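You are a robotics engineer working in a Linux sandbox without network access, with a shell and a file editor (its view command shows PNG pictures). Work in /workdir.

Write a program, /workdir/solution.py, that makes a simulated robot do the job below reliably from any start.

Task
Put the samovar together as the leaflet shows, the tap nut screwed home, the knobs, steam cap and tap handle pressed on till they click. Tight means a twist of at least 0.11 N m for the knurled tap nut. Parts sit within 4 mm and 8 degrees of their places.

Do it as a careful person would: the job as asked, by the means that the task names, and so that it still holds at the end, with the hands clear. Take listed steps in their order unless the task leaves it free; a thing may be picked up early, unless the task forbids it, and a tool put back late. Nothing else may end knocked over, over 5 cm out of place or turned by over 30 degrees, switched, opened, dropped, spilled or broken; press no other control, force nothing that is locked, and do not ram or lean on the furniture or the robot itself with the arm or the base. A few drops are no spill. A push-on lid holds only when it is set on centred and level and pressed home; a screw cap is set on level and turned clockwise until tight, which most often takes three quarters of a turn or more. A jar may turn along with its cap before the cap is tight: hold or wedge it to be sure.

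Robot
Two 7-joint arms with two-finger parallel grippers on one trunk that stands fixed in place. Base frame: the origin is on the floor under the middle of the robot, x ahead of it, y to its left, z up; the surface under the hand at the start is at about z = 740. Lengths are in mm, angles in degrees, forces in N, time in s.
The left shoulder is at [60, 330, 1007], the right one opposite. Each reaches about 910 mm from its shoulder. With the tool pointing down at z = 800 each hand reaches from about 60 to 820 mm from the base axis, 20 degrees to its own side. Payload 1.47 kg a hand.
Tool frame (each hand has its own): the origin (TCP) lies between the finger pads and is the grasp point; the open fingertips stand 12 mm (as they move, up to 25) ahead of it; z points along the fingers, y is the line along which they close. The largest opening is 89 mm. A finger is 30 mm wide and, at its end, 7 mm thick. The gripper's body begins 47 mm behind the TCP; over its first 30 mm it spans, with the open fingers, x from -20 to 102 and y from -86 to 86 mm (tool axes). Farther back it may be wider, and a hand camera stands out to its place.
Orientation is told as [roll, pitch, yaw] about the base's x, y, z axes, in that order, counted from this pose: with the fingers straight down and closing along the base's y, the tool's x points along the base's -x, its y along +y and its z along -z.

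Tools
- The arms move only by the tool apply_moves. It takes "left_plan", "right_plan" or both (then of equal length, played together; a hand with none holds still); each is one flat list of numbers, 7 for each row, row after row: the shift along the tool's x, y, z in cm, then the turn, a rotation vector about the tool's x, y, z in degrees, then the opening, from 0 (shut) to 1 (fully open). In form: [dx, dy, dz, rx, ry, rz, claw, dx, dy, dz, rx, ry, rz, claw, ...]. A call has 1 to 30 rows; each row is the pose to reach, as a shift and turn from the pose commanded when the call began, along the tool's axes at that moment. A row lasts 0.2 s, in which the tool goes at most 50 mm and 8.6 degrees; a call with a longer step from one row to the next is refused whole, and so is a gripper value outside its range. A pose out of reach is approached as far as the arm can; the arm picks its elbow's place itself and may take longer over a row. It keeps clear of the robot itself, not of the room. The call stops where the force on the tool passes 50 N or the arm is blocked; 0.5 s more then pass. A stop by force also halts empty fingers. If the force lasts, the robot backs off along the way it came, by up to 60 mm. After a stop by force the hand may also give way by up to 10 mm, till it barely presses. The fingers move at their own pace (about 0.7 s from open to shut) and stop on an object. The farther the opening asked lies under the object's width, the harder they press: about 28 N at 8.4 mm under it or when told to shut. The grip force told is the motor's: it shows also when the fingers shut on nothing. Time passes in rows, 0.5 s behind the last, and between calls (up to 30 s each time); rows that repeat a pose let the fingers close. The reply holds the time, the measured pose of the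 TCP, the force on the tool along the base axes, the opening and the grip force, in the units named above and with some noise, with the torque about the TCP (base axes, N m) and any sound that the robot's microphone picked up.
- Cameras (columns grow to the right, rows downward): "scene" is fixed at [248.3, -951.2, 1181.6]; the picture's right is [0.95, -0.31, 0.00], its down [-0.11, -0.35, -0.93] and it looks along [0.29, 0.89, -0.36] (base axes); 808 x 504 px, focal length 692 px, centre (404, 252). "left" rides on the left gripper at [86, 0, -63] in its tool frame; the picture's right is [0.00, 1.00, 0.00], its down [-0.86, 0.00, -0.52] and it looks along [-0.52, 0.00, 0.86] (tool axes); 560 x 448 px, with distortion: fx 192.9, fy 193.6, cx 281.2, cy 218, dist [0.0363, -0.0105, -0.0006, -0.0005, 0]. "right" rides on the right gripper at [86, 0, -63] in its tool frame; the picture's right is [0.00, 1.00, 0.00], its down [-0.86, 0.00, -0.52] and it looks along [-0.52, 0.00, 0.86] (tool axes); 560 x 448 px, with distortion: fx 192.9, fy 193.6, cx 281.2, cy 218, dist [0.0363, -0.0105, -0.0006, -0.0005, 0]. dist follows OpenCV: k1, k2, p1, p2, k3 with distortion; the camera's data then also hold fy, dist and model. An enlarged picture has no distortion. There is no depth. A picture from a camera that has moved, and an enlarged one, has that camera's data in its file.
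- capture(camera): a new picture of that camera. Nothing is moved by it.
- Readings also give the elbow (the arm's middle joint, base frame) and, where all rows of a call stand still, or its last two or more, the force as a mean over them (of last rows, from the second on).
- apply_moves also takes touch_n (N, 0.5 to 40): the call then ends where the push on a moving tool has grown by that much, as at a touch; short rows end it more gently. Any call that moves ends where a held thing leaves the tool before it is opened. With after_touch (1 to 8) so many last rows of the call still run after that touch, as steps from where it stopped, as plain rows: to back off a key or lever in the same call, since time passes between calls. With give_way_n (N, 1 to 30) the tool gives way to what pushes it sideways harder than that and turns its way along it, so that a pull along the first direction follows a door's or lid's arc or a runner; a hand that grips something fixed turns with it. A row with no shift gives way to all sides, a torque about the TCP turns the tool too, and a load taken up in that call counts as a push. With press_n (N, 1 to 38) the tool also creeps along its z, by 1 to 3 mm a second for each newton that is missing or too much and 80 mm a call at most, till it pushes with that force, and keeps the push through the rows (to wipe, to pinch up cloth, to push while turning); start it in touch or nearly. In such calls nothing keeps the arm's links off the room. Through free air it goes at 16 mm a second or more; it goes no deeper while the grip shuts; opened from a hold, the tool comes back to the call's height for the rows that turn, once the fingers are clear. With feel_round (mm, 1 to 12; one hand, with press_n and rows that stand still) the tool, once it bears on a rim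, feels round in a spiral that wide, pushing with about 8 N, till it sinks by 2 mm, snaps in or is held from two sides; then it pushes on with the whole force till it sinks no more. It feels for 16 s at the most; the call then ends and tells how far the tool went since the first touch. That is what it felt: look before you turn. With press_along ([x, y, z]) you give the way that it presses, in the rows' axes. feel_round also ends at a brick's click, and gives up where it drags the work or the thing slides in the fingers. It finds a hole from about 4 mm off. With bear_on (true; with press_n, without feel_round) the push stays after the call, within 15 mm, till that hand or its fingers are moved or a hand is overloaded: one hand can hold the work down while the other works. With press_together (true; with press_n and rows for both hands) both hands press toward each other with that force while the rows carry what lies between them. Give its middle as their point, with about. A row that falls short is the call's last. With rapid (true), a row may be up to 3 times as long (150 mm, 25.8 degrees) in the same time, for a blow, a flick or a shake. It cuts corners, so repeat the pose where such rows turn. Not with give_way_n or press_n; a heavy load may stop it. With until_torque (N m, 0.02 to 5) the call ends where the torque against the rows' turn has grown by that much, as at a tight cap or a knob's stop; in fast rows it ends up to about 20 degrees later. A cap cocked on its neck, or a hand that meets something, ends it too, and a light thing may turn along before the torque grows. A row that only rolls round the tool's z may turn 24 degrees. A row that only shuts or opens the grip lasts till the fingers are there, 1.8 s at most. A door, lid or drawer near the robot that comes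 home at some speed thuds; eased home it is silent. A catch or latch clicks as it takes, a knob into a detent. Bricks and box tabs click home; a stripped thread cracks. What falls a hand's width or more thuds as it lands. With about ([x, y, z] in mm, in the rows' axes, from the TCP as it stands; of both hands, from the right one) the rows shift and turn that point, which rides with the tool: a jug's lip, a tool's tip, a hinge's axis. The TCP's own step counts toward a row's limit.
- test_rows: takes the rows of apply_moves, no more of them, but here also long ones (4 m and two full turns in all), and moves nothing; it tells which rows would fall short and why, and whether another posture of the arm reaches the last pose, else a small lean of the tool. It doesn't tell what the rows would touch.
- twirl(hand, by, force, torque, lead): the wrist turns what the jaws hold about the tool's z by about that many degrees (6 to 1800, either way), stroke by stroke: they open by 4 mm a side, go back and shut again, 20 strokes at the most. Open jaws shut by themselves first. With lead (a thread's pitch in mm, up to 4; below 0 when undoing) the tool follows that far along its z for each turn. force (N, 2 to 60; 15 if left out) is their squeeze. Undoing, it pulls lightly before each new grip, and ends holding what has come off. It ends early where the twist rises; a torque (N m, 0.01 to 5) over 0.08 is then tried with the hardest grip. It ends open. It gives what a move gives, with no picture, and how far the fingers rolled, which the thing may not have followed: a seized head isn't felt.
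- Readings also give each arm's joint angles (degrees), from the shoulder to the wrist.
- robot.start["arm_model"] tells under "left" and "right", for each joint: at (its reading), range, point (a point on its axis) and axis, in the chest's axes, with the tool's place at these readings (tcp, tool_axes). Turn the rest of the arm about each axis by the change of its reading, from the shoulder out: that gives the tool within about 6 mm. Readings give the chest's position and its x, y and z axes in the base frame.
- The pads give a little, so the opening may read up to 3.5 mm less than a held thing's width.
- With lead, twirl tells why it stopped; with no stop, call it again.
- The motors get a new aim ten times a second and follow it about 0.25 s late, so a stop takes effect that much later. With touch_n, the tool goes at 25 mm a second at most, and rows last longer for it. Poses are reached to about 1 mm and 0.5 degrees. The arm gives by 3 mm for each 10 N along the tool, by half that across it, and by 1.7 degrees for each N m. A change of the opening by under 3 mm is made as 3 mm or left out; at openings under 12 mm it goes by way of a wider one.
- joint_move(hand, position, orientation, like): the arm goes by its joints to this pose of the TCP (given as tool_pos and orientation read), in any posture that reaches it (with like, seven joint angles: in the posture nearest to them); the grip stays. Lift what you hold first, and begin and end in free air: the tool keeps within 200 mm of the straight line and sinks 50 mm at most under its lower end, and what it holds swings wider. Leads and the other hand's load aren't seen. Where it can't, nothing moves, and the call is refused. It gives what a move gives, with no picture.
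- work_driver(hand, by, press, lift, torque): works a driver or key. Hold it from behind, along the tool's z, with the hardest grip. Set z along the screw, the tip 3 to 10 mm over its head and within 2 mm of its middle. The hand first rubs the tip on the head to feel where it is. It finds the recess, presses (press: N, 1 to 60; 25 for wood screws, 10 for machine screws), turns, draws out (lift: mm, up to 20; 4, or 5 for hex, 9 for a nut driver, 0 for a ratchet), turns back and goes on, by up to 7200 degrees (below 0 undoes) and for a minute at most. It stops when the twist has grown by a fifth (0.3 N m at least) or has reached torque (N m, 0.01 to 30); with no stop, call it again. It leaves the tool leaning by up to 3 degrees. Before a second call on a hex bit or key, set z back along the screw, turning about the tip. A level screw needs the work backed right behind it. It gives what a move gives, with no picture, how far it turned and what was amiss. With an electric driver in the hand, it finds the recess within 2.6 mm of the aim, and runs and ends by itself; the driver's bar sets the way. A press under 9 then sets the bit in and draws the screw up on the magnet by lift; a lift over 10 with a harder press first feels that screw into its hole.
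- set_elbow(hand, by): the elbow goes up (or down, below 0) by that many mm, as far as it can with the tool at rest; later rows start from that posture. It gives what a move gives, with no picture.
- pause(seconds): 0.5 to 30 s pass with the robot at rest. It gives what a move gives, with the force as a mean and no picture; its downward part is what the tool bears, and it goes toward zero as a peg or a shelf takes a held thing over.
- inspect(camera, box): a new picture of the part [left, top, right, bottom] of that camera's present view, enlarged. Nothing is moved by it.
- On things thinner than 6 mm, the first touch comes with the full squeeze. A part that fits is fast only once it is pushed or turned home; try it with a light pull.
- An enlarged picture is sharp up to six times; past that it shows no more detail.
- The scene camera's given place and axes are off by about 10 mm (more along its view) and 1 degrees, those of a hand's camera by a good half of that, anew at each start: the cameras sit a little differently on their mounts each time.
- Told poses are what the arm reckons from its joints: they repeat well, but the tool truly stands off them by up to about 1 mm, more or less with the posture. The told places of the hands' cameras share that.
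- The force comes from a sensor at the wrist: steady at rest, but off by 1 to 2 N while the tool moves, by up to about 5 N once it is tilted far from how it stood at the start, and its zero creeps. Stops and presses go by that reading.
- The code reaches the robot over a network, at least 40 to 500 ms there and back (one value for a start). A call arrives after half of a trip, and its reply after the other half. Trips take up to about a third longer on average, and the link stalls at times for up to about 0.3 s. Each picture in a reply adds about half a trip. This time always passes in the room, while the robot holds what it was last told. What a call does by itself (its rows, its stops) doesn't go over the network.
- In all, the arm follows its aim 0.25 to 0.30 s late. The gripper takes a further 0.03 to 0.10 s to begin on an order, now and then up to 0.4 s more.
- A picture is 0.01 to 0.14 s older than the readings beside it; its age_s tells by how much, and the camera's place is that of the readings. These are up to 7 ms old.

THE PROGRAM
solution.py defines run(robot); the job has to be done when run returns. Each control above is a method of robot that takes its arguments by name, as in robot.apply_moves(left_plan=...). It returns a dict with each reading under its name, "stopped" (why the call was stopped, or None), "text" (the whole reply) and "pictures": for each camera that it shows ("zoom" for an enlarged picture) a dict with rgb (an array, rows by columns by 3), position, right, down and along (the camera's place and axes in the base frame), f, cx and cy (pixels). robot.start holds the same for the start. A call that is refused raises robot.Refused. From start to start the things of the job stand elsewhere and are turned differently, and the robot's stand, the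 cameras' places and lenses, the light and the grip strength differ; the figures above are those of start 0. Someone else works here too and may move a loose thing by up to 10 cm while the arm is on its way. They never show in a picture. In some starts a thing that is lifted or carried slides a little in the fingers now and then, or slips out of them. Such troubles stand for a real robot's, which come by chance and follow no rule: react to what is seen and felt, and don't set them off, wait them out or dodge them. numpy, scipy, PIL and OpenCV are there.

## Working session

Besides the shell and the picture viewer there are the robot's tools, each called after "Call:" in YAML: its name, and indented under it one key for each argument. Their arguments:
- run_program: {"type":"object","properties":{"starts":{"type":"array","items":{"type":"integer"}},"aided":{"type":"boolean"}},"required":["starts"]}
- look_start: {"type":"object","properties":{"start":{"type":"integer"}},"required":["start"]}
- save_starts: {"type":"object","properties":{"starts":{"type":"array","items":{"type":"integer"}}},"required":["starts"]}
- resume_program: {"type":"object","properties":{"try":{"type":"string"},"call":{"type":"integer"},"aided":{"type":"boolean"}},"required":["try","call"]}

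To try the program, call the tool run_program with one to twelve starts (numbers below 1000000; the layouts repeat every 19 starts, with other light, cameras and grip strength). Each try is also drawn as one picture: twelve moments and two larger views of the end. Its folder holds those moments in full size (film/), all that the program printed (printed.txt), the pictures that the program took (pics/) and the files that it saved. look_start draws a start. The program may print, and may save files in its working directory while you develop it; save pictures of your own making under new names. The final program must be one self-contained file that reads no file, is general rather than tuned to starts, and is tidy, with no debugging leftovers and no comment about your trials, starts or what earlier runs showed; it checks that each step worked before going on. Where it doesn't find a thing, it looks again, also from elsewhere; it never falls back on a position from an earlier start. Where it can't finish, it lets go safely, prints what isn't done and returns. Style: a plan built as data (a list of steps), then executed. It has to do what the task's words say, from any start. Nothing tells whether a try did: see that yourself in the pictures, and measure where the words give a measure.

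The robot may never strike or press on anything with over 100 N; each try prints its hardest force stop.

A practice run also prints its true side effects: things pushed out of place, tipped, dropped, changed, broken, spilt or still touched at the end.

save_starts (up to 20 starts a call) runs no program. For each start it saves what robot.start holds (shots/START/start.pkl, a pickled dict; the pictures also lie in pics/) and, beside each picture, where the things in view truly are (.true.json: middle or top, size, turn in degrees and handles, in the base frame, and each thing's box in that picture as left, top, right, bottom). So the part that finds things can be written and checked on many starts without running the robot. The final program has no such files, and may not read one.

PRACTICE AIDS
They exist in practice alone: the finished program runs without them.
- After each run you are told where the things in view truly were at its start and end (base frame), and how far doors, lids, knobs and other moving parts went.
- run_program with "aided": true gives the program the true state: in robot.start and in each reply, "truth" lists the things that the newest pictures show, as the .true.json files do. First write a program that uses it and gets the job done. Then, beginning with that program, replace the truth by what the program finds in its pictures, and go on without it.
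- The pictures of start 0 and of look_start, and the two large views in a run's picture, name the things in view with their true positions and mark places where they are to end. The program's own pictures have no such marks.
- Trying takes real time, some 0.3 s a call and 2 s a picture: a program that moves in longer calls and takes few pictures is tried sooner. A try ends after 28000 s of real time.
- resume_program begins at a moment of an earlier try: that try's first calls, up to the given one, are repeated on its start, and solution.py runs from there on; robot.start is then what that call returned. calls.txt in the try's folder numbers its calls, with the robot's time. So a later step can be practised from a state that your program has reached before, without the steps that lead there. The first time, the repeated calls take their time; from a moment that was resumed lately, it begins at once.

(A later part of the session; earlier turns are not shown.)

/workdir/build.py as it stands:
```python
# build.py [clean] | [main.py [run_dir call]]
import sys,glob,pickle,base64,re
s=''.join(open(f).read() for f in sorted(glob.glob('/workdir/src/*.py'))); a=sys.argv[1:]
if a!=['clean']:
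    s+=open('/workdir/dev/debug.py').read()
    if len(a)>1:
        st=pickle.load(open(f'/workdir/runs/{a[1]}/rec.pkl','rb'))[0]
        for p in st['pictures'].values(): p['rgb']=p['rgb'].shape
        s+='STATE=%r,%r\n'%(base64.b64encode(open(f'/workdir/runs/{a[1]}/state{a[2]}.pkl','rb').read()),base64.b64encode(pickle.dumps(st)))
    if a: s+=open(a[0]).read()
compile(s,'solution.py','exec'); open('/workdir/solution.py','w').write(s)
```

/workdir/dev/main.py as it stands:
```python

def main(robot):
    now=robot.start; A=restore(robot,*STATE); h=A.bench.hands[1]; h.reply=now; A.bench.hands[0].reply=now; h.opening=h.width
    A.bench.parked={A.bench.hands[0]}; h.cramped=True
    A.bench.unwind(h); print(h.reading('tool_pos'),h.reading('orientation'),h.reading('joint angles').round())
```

```bash
cd /workdir && ls && wc -l src/*.py && cat dev/plantest.py && cat dev/droptest.py
```

```text
build.py
dev
lg
m.py
pics
runs
shots
solution.py
src
src_v1
src_v2
src_v3
src_v4
start0
t.py
v
   278 src/a_geometry.py
    73 src/b_parts.py
   267 src/c_vision.py
   188 src/d_search.py
   203 src/e_hand.py
    81 src/f_plan.py
   316 src/g_bench.py
   220 src/h_grasp.py
   422 src/i_job.py
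  2048 total
exec(open('/workdir/dev/dv.py').read())
class R: Refused=ValueError
def world(s):
    R.start=pickle.load(open(f'/workdir/shots/{s}/start.pkl','rb')); A=Assembly(R); b=A.bench; T={}
    for f in glob.glob(f'/workdir/shots/{s}/pics/*.true.json'):
        for q in json.load(open(f))['things']: T[q['name'],tuple(q['centre'])]=q
    rails=[q['centre'] for q in T.values() if 'grip' in q['name'] and q['centre'][2]>753.5]
    xs=[q['centre'] for q in T.values() if TN.get(q['name']) not in LARGE_PARTS+('body',None)]
    rails=rails or [np.median(xs,0)+[-95,95,0]]; r=rails[0]; y=min((r[1]-95,r[1]-40),key=lambda y:abs(y-(np.max(xs,0)[1]+np.min(xs,0)[1])/2)) if len(rails)<2 else min(p[1] for p in rails)-40
    b.trays=[pose((r[0]+95,y+610,740)),pose((r[0]+95,y,740))]; b.fittings.frame=b.trays[1]@pose(FITTINGS_AT)
    for tray in b.trays:
        g=carry(tray,grid(200,4)); b.fixtures.append(g[np.abs(beyond_tray(tray,g)+3)<3]+8*EZ)
    for q in T.values():
        if q['name'] not in TN: continue
        t=next(t for t in b.things if t.name==TN[q['name']] and t.frame is None)
        Rm=turn(EZ,q['yaw'])@turn(EX,90 if t.name=='grip' else q['tilt'])
        t.frame=pose(q['centre'],Rm)@pose(-(t.shape.centre if t.name!='body' else np.array([0,-54,75]))); b.ground(t)
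    for t in b.things:
        if t.frame is None:
            if t.name!='steam cap': print('  (no truth for',t.name,')')
            t.frame=pose((0,0,0)); t.frame=pose(b.free_spots(t,b.trays[t.name not in LARGE_PARTS][:3,3])[0])
    return A
def d(tool): return '%.0f'%(angle_between(tool[:3,2],-EZ)*np.sign(tool[2,0]+1e-9))
if __name__=='__main__':
  for s in sys.argv[1:]:
    A=world(s); b=A.bench; out=[]; t0=time.time()
    def pick(tr):
        thing=tr.thing; tr.hand.held=thing; b.parked={h for h in b.hands if h is not tr.hand}
        if tr.cost>6.5: out.append(f'{thing.name}:{tr.hand.side[0]}{tr.cost:.0f}({d(thing.frame@tr.grasp)},{d(tr.goal@tr.grasp)})')
    def put(hand,goal):
        t=hand.held; out.append('>%.0f'%np.linalg.norm(t.frame[:2,3]-goal[:2,3])); t.frame=goal; hand.held=None
        if t.lean<15: t.frame=restings(t,np.r_[t.frame[:2,3],b.floor(t.centre)],15)[0]
    def bring(step,hand,goal): hand.held.frame=goal; hand.held=None
    def work(step,thing):
        h,tool=plan_work(b,thing,*((3,37,STROKE) if 'screw' in step.then else (thing.shape.height,0.)))
        if d(tool) not in('0','-0'): out.append(f'{step.then[0]} {thing.name}:{h.side[0]}({d(tool)})')
    A.pick,A.put_down,A.bring,A.click,A.screw=pick,put,bring,work,work
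    A.straighten=A.set_in=A.let_go=A.check=A.get_clear=lambda *a:None; b.study=lambda *a:True; ATTEMPTS=1
    try:
        for st in PLAN: A.do(st)
    except Trouble as e: out.append('FAIL '+str(e))
    print(s,'%.0fs'%(time.time()-t0),b.body.frame[:2,3].round(),round(heading(-b.body.frame[:3,1])),' '.join(out),flush=True)

_pick2,_rows=Assembly.pick,Hand.rows
def main(robot):
    global ATTEMPTS
    ATTEMPTS=6
    rng=np.random.default_rng(int(abs(sum(robot.start['left_tool_pos']))*10)+int(robot.start['pictures']['scene']['rgb'].sum())%1000); had=set()
    def pick(self,tr):
        tr.hand.left=None; _pick2(self,tr)
        if id(tr.thing) not in had and rng.random()<(.6 if tr.thing.name in('lid','teapot') else .27):
            had.add(id(tr.thing)); tr.hand.left=int(rng.choice([1,2,2,3,3,4,5,6,8,10,12,14]))
    def rows(self,tools):
        r=_rows(self,tools); k=getattr(self,'left',None)
        if self.held and k is not None:
            if k<len(tools):
                r+=r[-7:]*max(0,k+4-len(tools)); self.left=None; log('!! TEST drop',self.held.name)
                for j in (k,k+1): r[7*j+6]=min(1,(self.width+12)/FULL_OPENING)
            else: self.left-=len(tools)
        return r
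    Assembly.pick,Hand.rows=pick,rows
    A=DBG.A=Assembly(robot); A.prepare()
    for step in PLAN:
        try: A.do(step)
        except (Trouble,StopIteration) as e:
            print('FAILED',step.part,e); log('!! FAILED',step.part)
            with suppress(Trouble): A.get_clear()
    A.withdraw()
```

```bash
cd /workdir && cat src/i_job.py src/f_plan.py
```

```text
# ---------------------------------------------------------------- doing the steps

ATTEMPTS = 12
PLACED_MM, PLACED_DEGREES, STRAIGHT_DEGREES = 3.4, 6.5, 2.8
PECKS = (0.7, 1.6, 2.8)
THREAD_PITCH, STROKE, MOST_STROKES, TIGHT = 2.0, 100, 22, 0.16
CLICK_FORCE, SMALL_PART_N, LARGE_PART_N = 42.0, 2.0, 4.0


class Assembly:
    def __init__(self, robot):
        self.bench = Bench(robot)
        self.troubles = (Trouble, robot.Refused)

    def persist(self, action, *arguments):
        """Do the action; after a trouble, get clear and begin it anew."""
        for attempt in range(ATTEMPTS):
            try:
                if attempt:
                    self.get_clear()
                return action(*arguments)
            except self.troubles as trouble:
                reason = str(trouble)
                print(f"Trouble: {reason}")
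        raise Trouble(reason)

    def get_clear(self):
        """Lift the working hand, put by what it holds, and see whether the samovar has moved."""
        bench = self.bench
        for hand in bench.hands:
            start = hand.tool
            if hand not in bench.parked and (hand.creep(20.0, 6.0) or hand.caught):
                hand.move(start, touch_n=8.0, pace=0.1, rest=0)
                if hand.held:
                    hand.held.astray, hand.held = True, None
                hand.open_to(hand.width + 15)
                hand.play([hand.tool] * 6, give_way_n=3.0)
                hand.creep(60.0, 6.0)
            if hand.cramped:
                bench.unwind(hand)
            if hand.held:
                self.put_by(hand)
        if bench.body in bench.known():
            bench.find_body()

    def prepare(self):
        bench = self.bench
        for hand in bench.hands:
            self.persist(bench.survey, hand)
        self.persist(bench.find_body)
        for thing in bench.things:
            if thing.frame is None:
                with suppress(Trouble):
                    bench.look_for(thing)

    def do(self, step):
        thing = self.persist(self.place, step)
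        self.bench.forget_mishaps()
        for work in step.then:
            self.persist(getattr(self, work), step, thing)

    def withdraw(self):
        for hand in self.bench.hands:
            with suppress(Trouble):
                if hand.held:
                    self.persist(self.put_by, hand)
                self.persist(self.bench.park, hand)

    # -------- where a part belongs

    def seat_of(self, step):
        return self.bench.seated(step.on).frame @ step.seat

    def aim(self, step, thing, height):
        """The pose at that height over the seat that is nearest to how the part is turned now."""
        goal = max(seatings(thing, self.seat_of(step)), key=lambda frame: (frame * thing.frame)[:3, :3].sum())
        return shifted(like(thing, goal), height * EZ)

    def headroom(self, step, thing):
        """How high over its seat the part has to come in, to be clear of the body's rim as well."""
        bottom = thing.at(self.seat_of(step)).cloud[:, 2].min()
        return max(step.hover, self.bench.body.cloud[:, 2].max() + 10 - bottom)

    def proud(self, step, thing):
        """How far the part stands above where it should come to rest."""
        return (thing.centre - thing.at(self.aim(step, thing, step.loose)).centre)[2]

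    def sits(self, step, thing):
        goal = thing.at(self.aim(step, thing, step.loose))
        return (np.linalg.norm(thing.centre - goal.centre) < PLACED_MM
                and np.linalg.norm(difference(thing.frame, goal.frame)[3:]) < PLACED_DEGREES)

    # -------- from the tray to the seat

    def place(self, step):
        thing = self.part_for(step)
        if not self.sits(step, thing):
            transfer = self.way_for(step, thing)
            hand = transfer.hand
            self.pick(transfer)
            self.bring(step, hand, transfer.goal)
            self.set_in(step, hand)
            if not hand.clicks and self.proud(step, thing) < -1.5 and not hand.creep(-7.0, 2.0):
                raise Trouble(f"no seat is felt under the {thing.name}")
            self.let_go(hand)
            if not hand.clicks:
                self.check(step, thing, hand)
        thing.frame, thing.seated, thing.astray = self.seat_of(step), True, False
        return thing

    def part_for(self, step):
        """A loose part of the step's kind; one that was lost over its seat may have dropped into it."""
        bench, seat = self.bench, self.seat_of(step)
        loose = [thing for thing in bench.things if thing.name == step.part and not thing.seated]
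        for thing in loose:
            if thing.astray and np.linalg.norm((thing.frame - seat)[:2, 3]) < 40:
                self.study_seat(step, thing, bench.nearest_hand(thing.centre))
            if thing not in bench.known():
                bench.look_for(thing)
        return min(loose, key=lambda thing: np.linalg.norm(thing.centre - seat[:3, 3]))

    def study_seat(self, step, thing, hand):
        """Whether the part is seen in or by its seat; what seems to be sunk into the seat is the bare seat."""
        thing.frame = seat = self.aim(step, thing, step.loose)
        seen = self.bench.study(thing, hand)
        sunk = self.proud(step, thing) < -3 and np.linalg.norm((thing.frame - seat)[:2, 3]) < PLACED_MM
        thing.astray = sunk or not seen
        return not thing.astray

    def way_for(self, step, thing):
        """A way to take the part to its seat; first it is stood up, or things are rearranged, if need be."""
        bench, seat, headroom = self.bench, self.seat_of(step), self.headroom(step, thing)
        if lies_wrong(thing, seat) and not bench.study(thing, bench.nearest_hand(thing.centre)):
            bench.look_for(thing)
        for _ in range(6):
            transfer = plan_advance(bench, thing, seat, headroom)
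            if transfer is None or transfer.cost > AWKWARD:
                transfer = plan_detour(bench, thing, seat, headroom, transfer) or plan_clearing(bench, thing)
            if transfer is None:
                break
            if transfer.thing is thing and self.sits(step, thing.at(shifted(transfer.goal, step.loose * EZ))):
                return transfer
            self.pick(transfer)
            self.put_down(transfer.hand, transfer.goal)
        bench.forget_mishaps()
        thing.astray = True
        raise Trouble(f"no hand can take the {thing.name} to its place")

    def pick(self, transfer):
        """Look at the thing once more from just over it, take it, and feel that it alone comes up."""
        bench, hand, thing = self.bench, transfer.hand, transfer.thing
        thing.frame, tool = like(thing.at(transfer.source), thing.frame), transfer.source @ transfer.grasp
        clear = thing.cloud[:, 2].max() + 14 - lowest(tool, hand_boxes(transfer.opening))
        bench.travel(hand, shifted(tool, clear * EZ), 15.0, transfer.opening)
        seen, doubt = thing.at(thing.frame), 3.0 if tool[2, 2] < -0.9 else 0.7
        spread = [doubt, doubt, 0.05, 0.1, 0.1, 3.0] if thing.lean < 2.5 else [doubt, doubt, 0.3, 1.0, 1.0, 3.0]
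        if settle(seen, [hand.look_at(thing.cloud, 14.0)], spread, bench.known(thing), half=2 * doubt) < FOUND:
            thing.astray = True
            raise Trouble(f"the {thing.name} is no longer where it was")
        tool = like(thing, seen.frame) @ inverse(thing.frame) @ tool
        thing.frame = like(thing, seen.frame)
        hand.move(shifted(tool, (clear - 8) * EZ), tool, touch_n=8.0, rest=1)
        if hand.tool[2, 3] > tool[2, 3] + 3:
            bench.bumps.append(carry(hand.tool, [(0, side * (hand.width / 2 + 5), tip_ahead(hand.width))
                                                 for side in (-1, 1)]))
            thing.astray = True
            raise Trouble(f"something is in the fingers' way at the {thing.name}")
        empty = hand.force[2]
        hand.open_to(0)
        hold = inverse(hand.tool) @ thing.frame
        seen = thing.at(hand.tool @ shifted(hold, -carry(hold, thing.shape.centre)[1] * EY))
        view = hand.look_at(seen.cloud)
        least = FAINT if abs(hand.width - transfer.width + 0.5) < 1.5 else GLIMPSED
        taken = (max(0.6 * transfer.width, transfer.width - 4.5) < hand.width < transfer.width + 2.5
                 and settle(seen, [view], spread, bench.known(thing), half=doubt) > least)
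        if taken:
            hand.rise(15)
        if not taken or empty - hand.force[2] > (LARGE_PART_N if thing.name in LARGE_PARTS else SMALL_PART_N):
            hand.move(view.tool, pace=0.1)
            hand.open_to(transfer.opening)
            hand.shunned.append(tool)
            thing.astray = True
            raise Trouble(f"the fingers missed the {thing.name}, or took more than that")
        hand.held, hand.source, hand.gap = thing, thing.at(thing.frame), view.opening
        hand.hold = inverse(view.tool) @ like(thing, seen.frame)
        hand.follow_load()
        if hand.width < transfer.width - 3.5:
            raise Trouble(f"the fingers have a poor hold on the {thing.name}")

    def follow_slide(self, hand, view):
        """Take note if the view shows that the held part has slid or swung between the pads."""
        thing, others, across = hand.held, self.bench.known(hand.held), view.tool[:3, 1]
        down = unit(across * across[2] - EZ)
        pads = pose(carry(view.tool, (tip_ahead(hand.width) - 8) * EZ), np.c_[np.cross(across, down), across, down])
        still, slid = thing.at(view.tool @ hand.hold), thing.at(view.tool @ hand.hold)
        fit([still], [view], [0.2] * 6, others, reaches=(0.7, 0.4))
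        score = settle(slid, [view], [0.5, 0.1, 4.0, 0.2, 4.0, 0.5], others, half=9.0, axes=(down,),
                       turns=[turn(across, angle) for angle in (0, -4, 4, -8, 8, -12, 12)], pivot=pads)
        if (score > max(GLIMPSED, (likeness(still, [view], others) or 1.0) + 0.09)
                and np.linalg.norm(slid.cloud - still.cloud, axis=1).mean() > 1.0):
            hand.hold = inverse(view.tool) @ like(still, slid.frame)
        thing.frame = hand.tool @ hand.hold

    def see_base(self, step, view):
        """Bring the samovar's place up to date by the thing that the part goes on; tells whether it is seen."""
        return self.bench.see_seated(self.bench.seated(step.on), [view], {"body": 4, "lid": 10}.get(step.on, 0))

    def bring(self, step, hand, goal):
        """Carry the held part over the samovar, and once that is seen, down to where the camera sees the seat."""
        bench, thing, base = self.bench, hand.held, self.bench.seated(step.on)
        over = self.aim(step, thing.at(goal), step.hover) @ inverse(hand.hold)
        side = min((-1, 1), key=lambda side: np.linalg.norm(over[:3, 3] + side * over[:3, 1] - hand.shoulder))
        over = shifted(inverse(base.frame) @ over @ pose(side * step.aside * EY), step.slide)
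        depth = self.headroom(step, thing) - step.hover
        bench.travel(hand, shifted(base.frame @ over, depth * EZ))
        seen = depth > 0 and bench.see_samovar([hand.look_at(bench.body.cloud)])
        if seen:
            hand.go(base.frame @ over, touch_n=8.0)
        if seen or depth == 0:
            rim = carry(base.frame, base.shape.lathes[0].corners(20.0))
            seen |= self.see_base(step, hand.look_at(rim) if step.aside else self.look_ahead(step, hand))
        if not seen:
            raise Trouble(f"the place of the {thing.name} is not to be seen")

    def look_ahead(self, step, hand):
        """A view of the held part and of its seat."""
        thing = hand.held
        view = hand.look_at(np.vstack([thing.cloud, thing.at(self.aim(step, thing, 0)).cloud]),
                            40.0 if thing.name == "fire tube" else 8.0)
        self.follow_slide(hand, view)
        return view

    def line_up(self, step, hand):
        """Bring the held part over its seat, looking again after each move."""
        thing = hand.held
        for _ in range(3):
            if np.abs(difference(self.aim(step, thing, step.hover), thing.frame)).max() < 3.0:
                return
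            hand.go(self.aim(step, thing, step.hover) @ inverse(hand.hold), pace=0.4)
            view = self.look_ahead(step, hand)
            if not step.aside:
                self.see_base(step, view)

    def lower(self, step, hand, force, aside, hop=0.0):
        """Lower the held part gently, a little aside and after a hop; tells whether it got down to its seat."""
        thing = hand.held
        tools = [shifted(self.aim(step, thing, step.loose + height), aside) @ inverse(hand.hold)
                 for height in (self.proud(step, thing) + hop, -3.0)]
        hand.move(*[shifted(hand.tool, hop * EZ)] * (hop > 0), *tools, touch_n=force, pace=0.06, rest=0)
        return hand.clicks or self.proud(step, thing) < step.slack

    def set_in(self, step, hand):
        """Lower the held part into its seat; where it catches, try in wider and wider rings round it."""
        thing = hand.held
        for radius in PECKS:
            self.line_up(step, hand)
            if self.lower(step, hand, 3.0, 0.0) or self.lower(step, hand, 8.0, 0.0):
                return
            self.look_ahead(step, hand)
            for angle in (0, 180, 60, 240, 120, 300):
                if self.lower(step, hand, 5.0, radius * turn(EZ, angle)[:, 0], hop=2.5):
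                    return
        slide = self.bench.seated(step.on).frame[:3, :3] @ step.slide
        over = self.aim(step, thing, step.hover) @ inverse(hand.hold)
        hand.go(over, shifted(over, slide), pace=0.3)
        raise Trouble(f"the {thing.name} does not go into its place")

    def let_go(self, hand):
        hand.held = None
        hand.open_to(hand.width + 11)
        hand.rise(30)

    def check(self, step, thing, hand):
        """Look whether the part that was felt to rest in its seat is there; in doubt, from all sides."""
        bench, seat = self.bench, self.aim(step, thing, step.loose)
        thing.frame = seat
        view = hand.look_at(thing.cloud, 12.0)
        if settle(thing, [view], [2, 2, 0.3, 1, 1, 3], bench.known(thing), half=3.0) > FOUND and self.sits(step, thing):
            return
        thing.frame = seat
        bench.find_body()
        seat = self.aim(step, thing, step.loose)
        if not self.study_seat(step, thing, hand) and not bench.search_round(thing, thing.centre, 200):
            thing.frame = seat
        if not self.sits(step, thing):
            raise Trouble(f"the {thing.name} does not sit in its place")

    # -------- onto the tray

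    def put_down(self, hand, goal):
        bench, thing = self.bench, hand.held
        try:
            bench.travel(hand, shifted(goal, 15 * EZ) @ inverse(hand.hold))
        except Trouble:
            bench.bumps.append(thing.at(goal).centre + grid(40, 10))
            raise
        self.follow_slide(hand, hand.look_at(thing.cloud))
        hand.creep(bench.floor(thing.centre) - thing.cloud[:, 2].min() - 4.0, 2.5)
        self.let_go(hand)
        if thing.lean < 15:
            thing.frame = restings(thing, np.r_[thing.frame[:2, 3], bench.floor(thing.centre)], 15)[0]
        if not bench.study(thing, hand):
            bench.look_for(thing)

    def put_by(self, hand):
        """Put what the hand holds down where and how it was found, or else near there."""
        bench, thing, source = self.bench, hand.held, hand.source
        spots = [bench.under(source)] * int(source.cloud[:, 2].min() < TABLE_Z + 10)
        for spot in spots + bench.free_spots(thing, source.centre):
            goals = restings(source, spot, 45 * (source.lean < 45))
            goals = bench.with_room(thing, goals) or goals[:1]
            cost, goal = best_put(round_goal(bench, thing, goals[0]), hand, inverse(hand.hold), hand.width, goals,
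                                  hand.wrist_angle(source.frame @ inverse(hand.hold)), 20.0)
            if cost < np.inf:
                self.put_down(hand, goal)
                return
        bench.forget_mishaps()
        raise Trouble(f"there is no room to put the {thing.name} down")

    # -------- fastening

    def click(self, step, thing):
        """Press on the part with the shut fingertips, harder and harder, till it is heard to click."""
        bench = self.bench
        if not any(hand.clicks for hand in bench.hands):
            hand, tool = plan_work(bench, thing, thing.shape.height, 0.0)
            bench.travel(hand, shifted(tool, 12 * EZ), opening=0.0)
            rest = hand.force
            if not hand.creep(-22.0, 3.0):
                raise Trouble(f"the {thing.name} is not under the fingertips")
            for _ in range(14):
                push = hand.force - rest
                if hand.clicks or np.linalg.norm(push) > CLICK_FORCE:
                    break
                sink = np.clip((CLICK_FORCE + 2 - np.linalg.norm(push)) * 0.3, 1.0, 5.0)
                if hand.move(shifted(hand.tool, [*(0.15 * push[:2]), -sink]), pace=0.06):
                    break
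            hand.rise(50)
        if not any(hand.clicks for hand in bench.hands):
            raise Trouble(f"the {thing.name} has not clicked")
        for hand in bench.hands:
            hand.clicks = 0

    def screw(self, step, thing):
        """Turn the nut clockwise, stroke by stroke, till the wrist feels that it is tight."""
        bench, width = self.bench, HOLDS[thing.name].width
        hand, tool = plan_work(bench, thing, HOLDS[thing.name].low, width + 10, STROKE)
        grasp = inverse(thing.frame) @ tool

        def at(angle, ahead=0.0):
            return thing.frame @ pose(max(step.loose - thing.sunk - ahead, 0.0) * EZ, turn(EZ, -angle)) @ grasp

        bench.travel(hand, at(0), opening=width + 10)
        for _ in range(MOST_STROKES):
            rest = hand.twist(thing.centre)
            hand.open_to(0)
            if abs(hand.width - width) > 3.0:
                hand.open_to(width + 10)
                raise Trouble(f"the fingers missed the {thing.name}")
            hand.move(*[at(angle, 1.5) for angle in range(5, STROKE + 1, 5)], until_torque=0.09)
            angle = -difference(hand.tool, tool)[5]
            thing.sunk += THREAD_PITCH * angle / 360
            bench.move_stack(bench.body, pose((hand.tool - at(angle))[:3, 3] * [1, 1, 0]))
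            tight = angle < STROKE - 4 or hand.twist(thing.centre) - rest > 0.06
            hand.open_to(width + 10)
            hand.go(*map(at, np.linspace(angle, 0, int(angle / 7.5) + 2)[1:]))
            if np.linalg.norm((hand.tool - at(0))[:2, 3]) > 1.2:
                hand.go(at(0))
            if tight and self.tighten(hand, [at(angle) for angle in range(4, 64, 4)], thing.centre):
                hand.rise(45)
                return
        raise Trouble(f"the {thing.name} does not get tight")

    def tighten(self, hand, tools, axis):
        """Turn on in small steps; tells whether the twist held at more than is asked for."""
        start, opening, rest, twists = hand.tool, hand.opening, hand.twist(axis), [0.0]
        hand.open_to(0)
        for tool in tools:
            hand.move(tool)
            twists.append(hand.twist(axis) - rest)
            if min(twists[-2:]) > TIGHT or len(twists) > 3 and max(twists[-3:]) < 0.06:
                break
        hand.open_to(opening)
        if np.mean(twists[-2:]) > TIGHT or len(twists) > len(tools) and np.mean(twists[-8:]) > 0.12:
            return True
        hand.go(start)
        return False

    def straighten(self, step, _):
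        """Turn the thing that the part went on back, if the work on it has turned it in its seat."""
        bench, base, hold = self.bench, self.bench.seated(step.on), HOLDS[step.on]
        its_step = next(earlier for earlier in PLAN if earlier.part == step.on)
        hand = next(hand for hand in bench.hands if hand not in bench.parked)
        for _ in range(3):
            bench.visit(hand, base.centre, 230, np.clip(hand.wrist_angle(hand.tool), -110, 110))
            if not self.see_base(step, hand.look_at(base.cloud)):
                break
            angle = difference(self.seat_of(its_step), base.frame)[5]
            if abs(angle) < STRAIGHT_DEGREES:
                return
            hand, tool = plan_work(bench, base, hold.low + 2, hold.width + 10)
            bench.travel(hand, tool, opening=hold.width + 10)
            hand.open_to(0)
            motion = turned(pose(), base.centre, turn(EZ, angle))
            hand.move(motion @ hand.tool, pace=0.3)
            bench.move_stack(base, motion)
            hand.open_to(hold.width + 10)
            hand.rise(45)
        raise Trouble(f"the {base.name} is not seen to sit straight")


def run(robot):
    assembly, remaining = Assembly(robot), list(PLAN)
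    try:
        assembly.prepare()
        while remaining:
            assembly.do(remaining[0])
            remaining.pop(0)
        print("The samovar is put together.")
    except Trouble as trouble:
        print(f"Given up: {trouble}.  Not done: {', '.join(step.part for step in remaining)}.")
    assembly.withdraw()
# ---------------------------------------------------------------- the plan

ROUND = 15


@dataclass(frozen=True)
class Hold:
    """How a kind of part is gripped: across `width`, between the heights `low` and `high` on it.

    It looks the same after a turn by `symmetry`, and leans by `lies` when it rests on its tray.
    `lying` lists the ways to take it then, each as a cost, the pads' place along its axis, their least
    shift aside from it, the width between them and their turn from the axis.
    """
    width: float
    low: float
    high: float
    symmetry: int = ROUND
    lies: float = 0.0
    lying: tuple = ()


HOLDS = {
    "drip bowl": Hold(58, 18, 27, lying=((0, 16, 0, 57, 0),)),
    "tap cone": Hold(10, 26, 46),
    "tap nut": Hold(27, 1.5, 12),
    "tap handle": Hold(5.7, 20, 34, symmetry=180, lies=103,
                       lying=((0, 27, 0, 31.5, 0), (2, 19, 0, 31.5, 0), (2, 35, 0, 31.5, 0), (3, -5, 0, 17, 0))),
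    "grip": Hold(18, 31, 31, lies=90, lying=((0, 31, 0, 18, 0), (2, 19, 0, 18, 0), (2, 43, 0, 18, 0))),
    "fire tube": Hold(42, 115, 140, lying=((0, 127, 0, 42, 0), (0.1, 70, 0, 42, 0), (1, 13, 0, 42, 0))),
    "basket": Hold(12.8, 63.5, 74, lying=((0, 69, 0, 12.8, 0), (0, 28, 0, 35, 0))),
    "lid": Hold(52, 17, 30, symmetry=360),
    "steam cap": Hold(17, 1.5, 10, lying=((0, 7, 0, 17, 0), (0, 3, 0, 17, 0))),
    "knob": Hold(20, 5, 20, lying=((0, 15, 0, 20, 0), (0, 12, 0, 20, 0))),
    "crown": Hold(76, 20, 42, lying=((0, 31, 0, 74.5, 0), (0, 6, 0, 50, 0))),
    "teapot": Hold(54, 59, 70, symmetry=360),
    "strainer": Hold(53, 37, 45, lying=((0, 41, 0, 53, 0), (0, 18, 0, 42.5, 0))),
    "teapot lid": Hold(16.5, 15.5, 29, lying=((0, 7, 0, 52, 0),)),
}


@dataclass(frozen=True, eq=False)
class Step:
    """One part put in its place.

    seat is the part's place in the frame of the thing that it goes `on`.  The part comes down from
    `hover` mm above its seat, after a level move from `slide` if something hangs over the seat.
    A part that hides its seat is held `aside` for the look.  It comes to rest `loose` mm above its
    seat, and has gone in once it is within `slack` mm of that.  `then` names the work that follows.
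    """
    part: str
    on: str
    seat: np.ndarray
    hover: float
    then: tuple = ()
    loose: float = 0.0
    slide: tuple = (0, 0, 0)
    aside: float = 0.0
    slack: float = 3.0


ALONG_Y = turn(EX, -90)
PLAN = [
    Step("drip bowl", "body", pose(RING_AT + 5.8 * EZ), 7.5, slide=(0, -24, 0), slack=4),
    Step("tap cone", "body", pose(TAP_AT + 66 * EZ), 34),
    Step("tap nut", "tap cone", pose(14 * EZ), 47, then=("screw",), loose=6, slack=2),
    Step("tap handle", "tap cone", pose(35 * EZ), 25, then=("click",), loose=1.5),
    Step("grip", "body", pose((-FORK_X, -31, FORK_Z), ALONG_Y), 22, slack=5),
    Step("grip", "body", pose((FORK_X, -31, FORK_Z), ALONG_Y), 22, slack=5),
    Step("fire tube", "body", pose(52 * EZ), 20),
    Step("basket", "fire tube", pose(78 * EZ), 76),
    Step("lid", "body", pose(144 * EZ), 70, aside=95),
    Step("steam cap", "lid", pose((0, VENT_Y, BOSS_Z)), 21, then=("click",), loose=1),
    Step("knob", "lid", pose((-PIN_X, 0, BOSS_Z)), 21, then=("click",), loose=1),
    Step("knob", "lid", pose((PIN_X, 0, BOSS_Z)), 21, then=("click", "straighten"), loose=1),
    Step("crown", "fire tube", pose(128 * EZ), 40),
    Step("teapot", "crown", pose(32 * EZ), 20, aside=70),
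    Step("strainer", "teapot", pose(34 * EZ), 50),
    Step("teapot lid", "strainer", pose(38 * EZ), 26),
]
```

```bash
cd /workdir && export OMP_NUM_THREADS=1 && grep -q "Hand.creep" dev/plantest.py || sed -i "s/^def d(tool)/Hand.creep=lambda *a:True\ndef d(tool)/" dev/plantest.py; python3 build.py; (timeout 560 python3 dev/plantest.py 0 1 2 3 4 5 6 7 8 9 > /tmp/p1.txt 2>&1 &  timeout 560 python3 dev/plantest.py 13 16 10 11 12 14 15 17 18 > /tmp/p2.txt 2>&1; wait); cat /tmp/p1.txt /tmp/p2.txt
```

```text
0 19s [560. -16.] 88 >132 >19 knob:l9(-10,-10)
1 29s [433. -37.] 172 >115 grip:r11(-18,-18) >177 knob:l8(18,18)
2 12s [490.  87.] 172 >49 >135
3 6s [563.  23.] 175 >138 >21 >72
4 19s [451. -99.] 179 >42 grip:l7(0,0) grip:l8(18,18)
5 10s [463. 100.] 176 tap nut:l8(18,18) >184 >20
6 29s [451. -45.] -172 >65 grip:r9(-10,-10)
7 6s [528. -35.] 168 >115
8 42s [469.  -8.] 3 tap handle:r8(0,0) >154 >23 knob:r8(10,10)
9 8s [458.  26.] 102 >164 >49
13 89s [409.  83.] -8 tap nut:r8(-10,-10) tap handle:r8(0,0) >138 >18
16 42s [403.  74.] 6 tap handle:r8(0,0) >137 >20 >108
10 14s [626.  53.] -180 >95 >145 >154 basket:l8(10,10) >179 teapot lid:r7(18,18)
11 16s [604. -73.] 84 >207 >96 >165 grip:r7(18,18)
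12 5s [582.  -6.] -172 >143
14 173s [719.  64.] 179 >135 >141 grip:l7(18,18) >182 >148 basket:l10(18,18) steam cap:r8(18,18) >252 click knob:l(-10) knob:r10(-25,-25) click knob:r(18) teapot:l8(18,18) >95 strainer:l10(25,25) >227 teapot lid:l8(25,25)
15 56s [464.  -1.] -179 >96 >97 grip:l9(10,10) >179
17 5s [516.  83.] -93 tap handle:r7(-35,60) >184
18 30s [470. -28.] -178 >157 >149 knob:l12(10,10)
```

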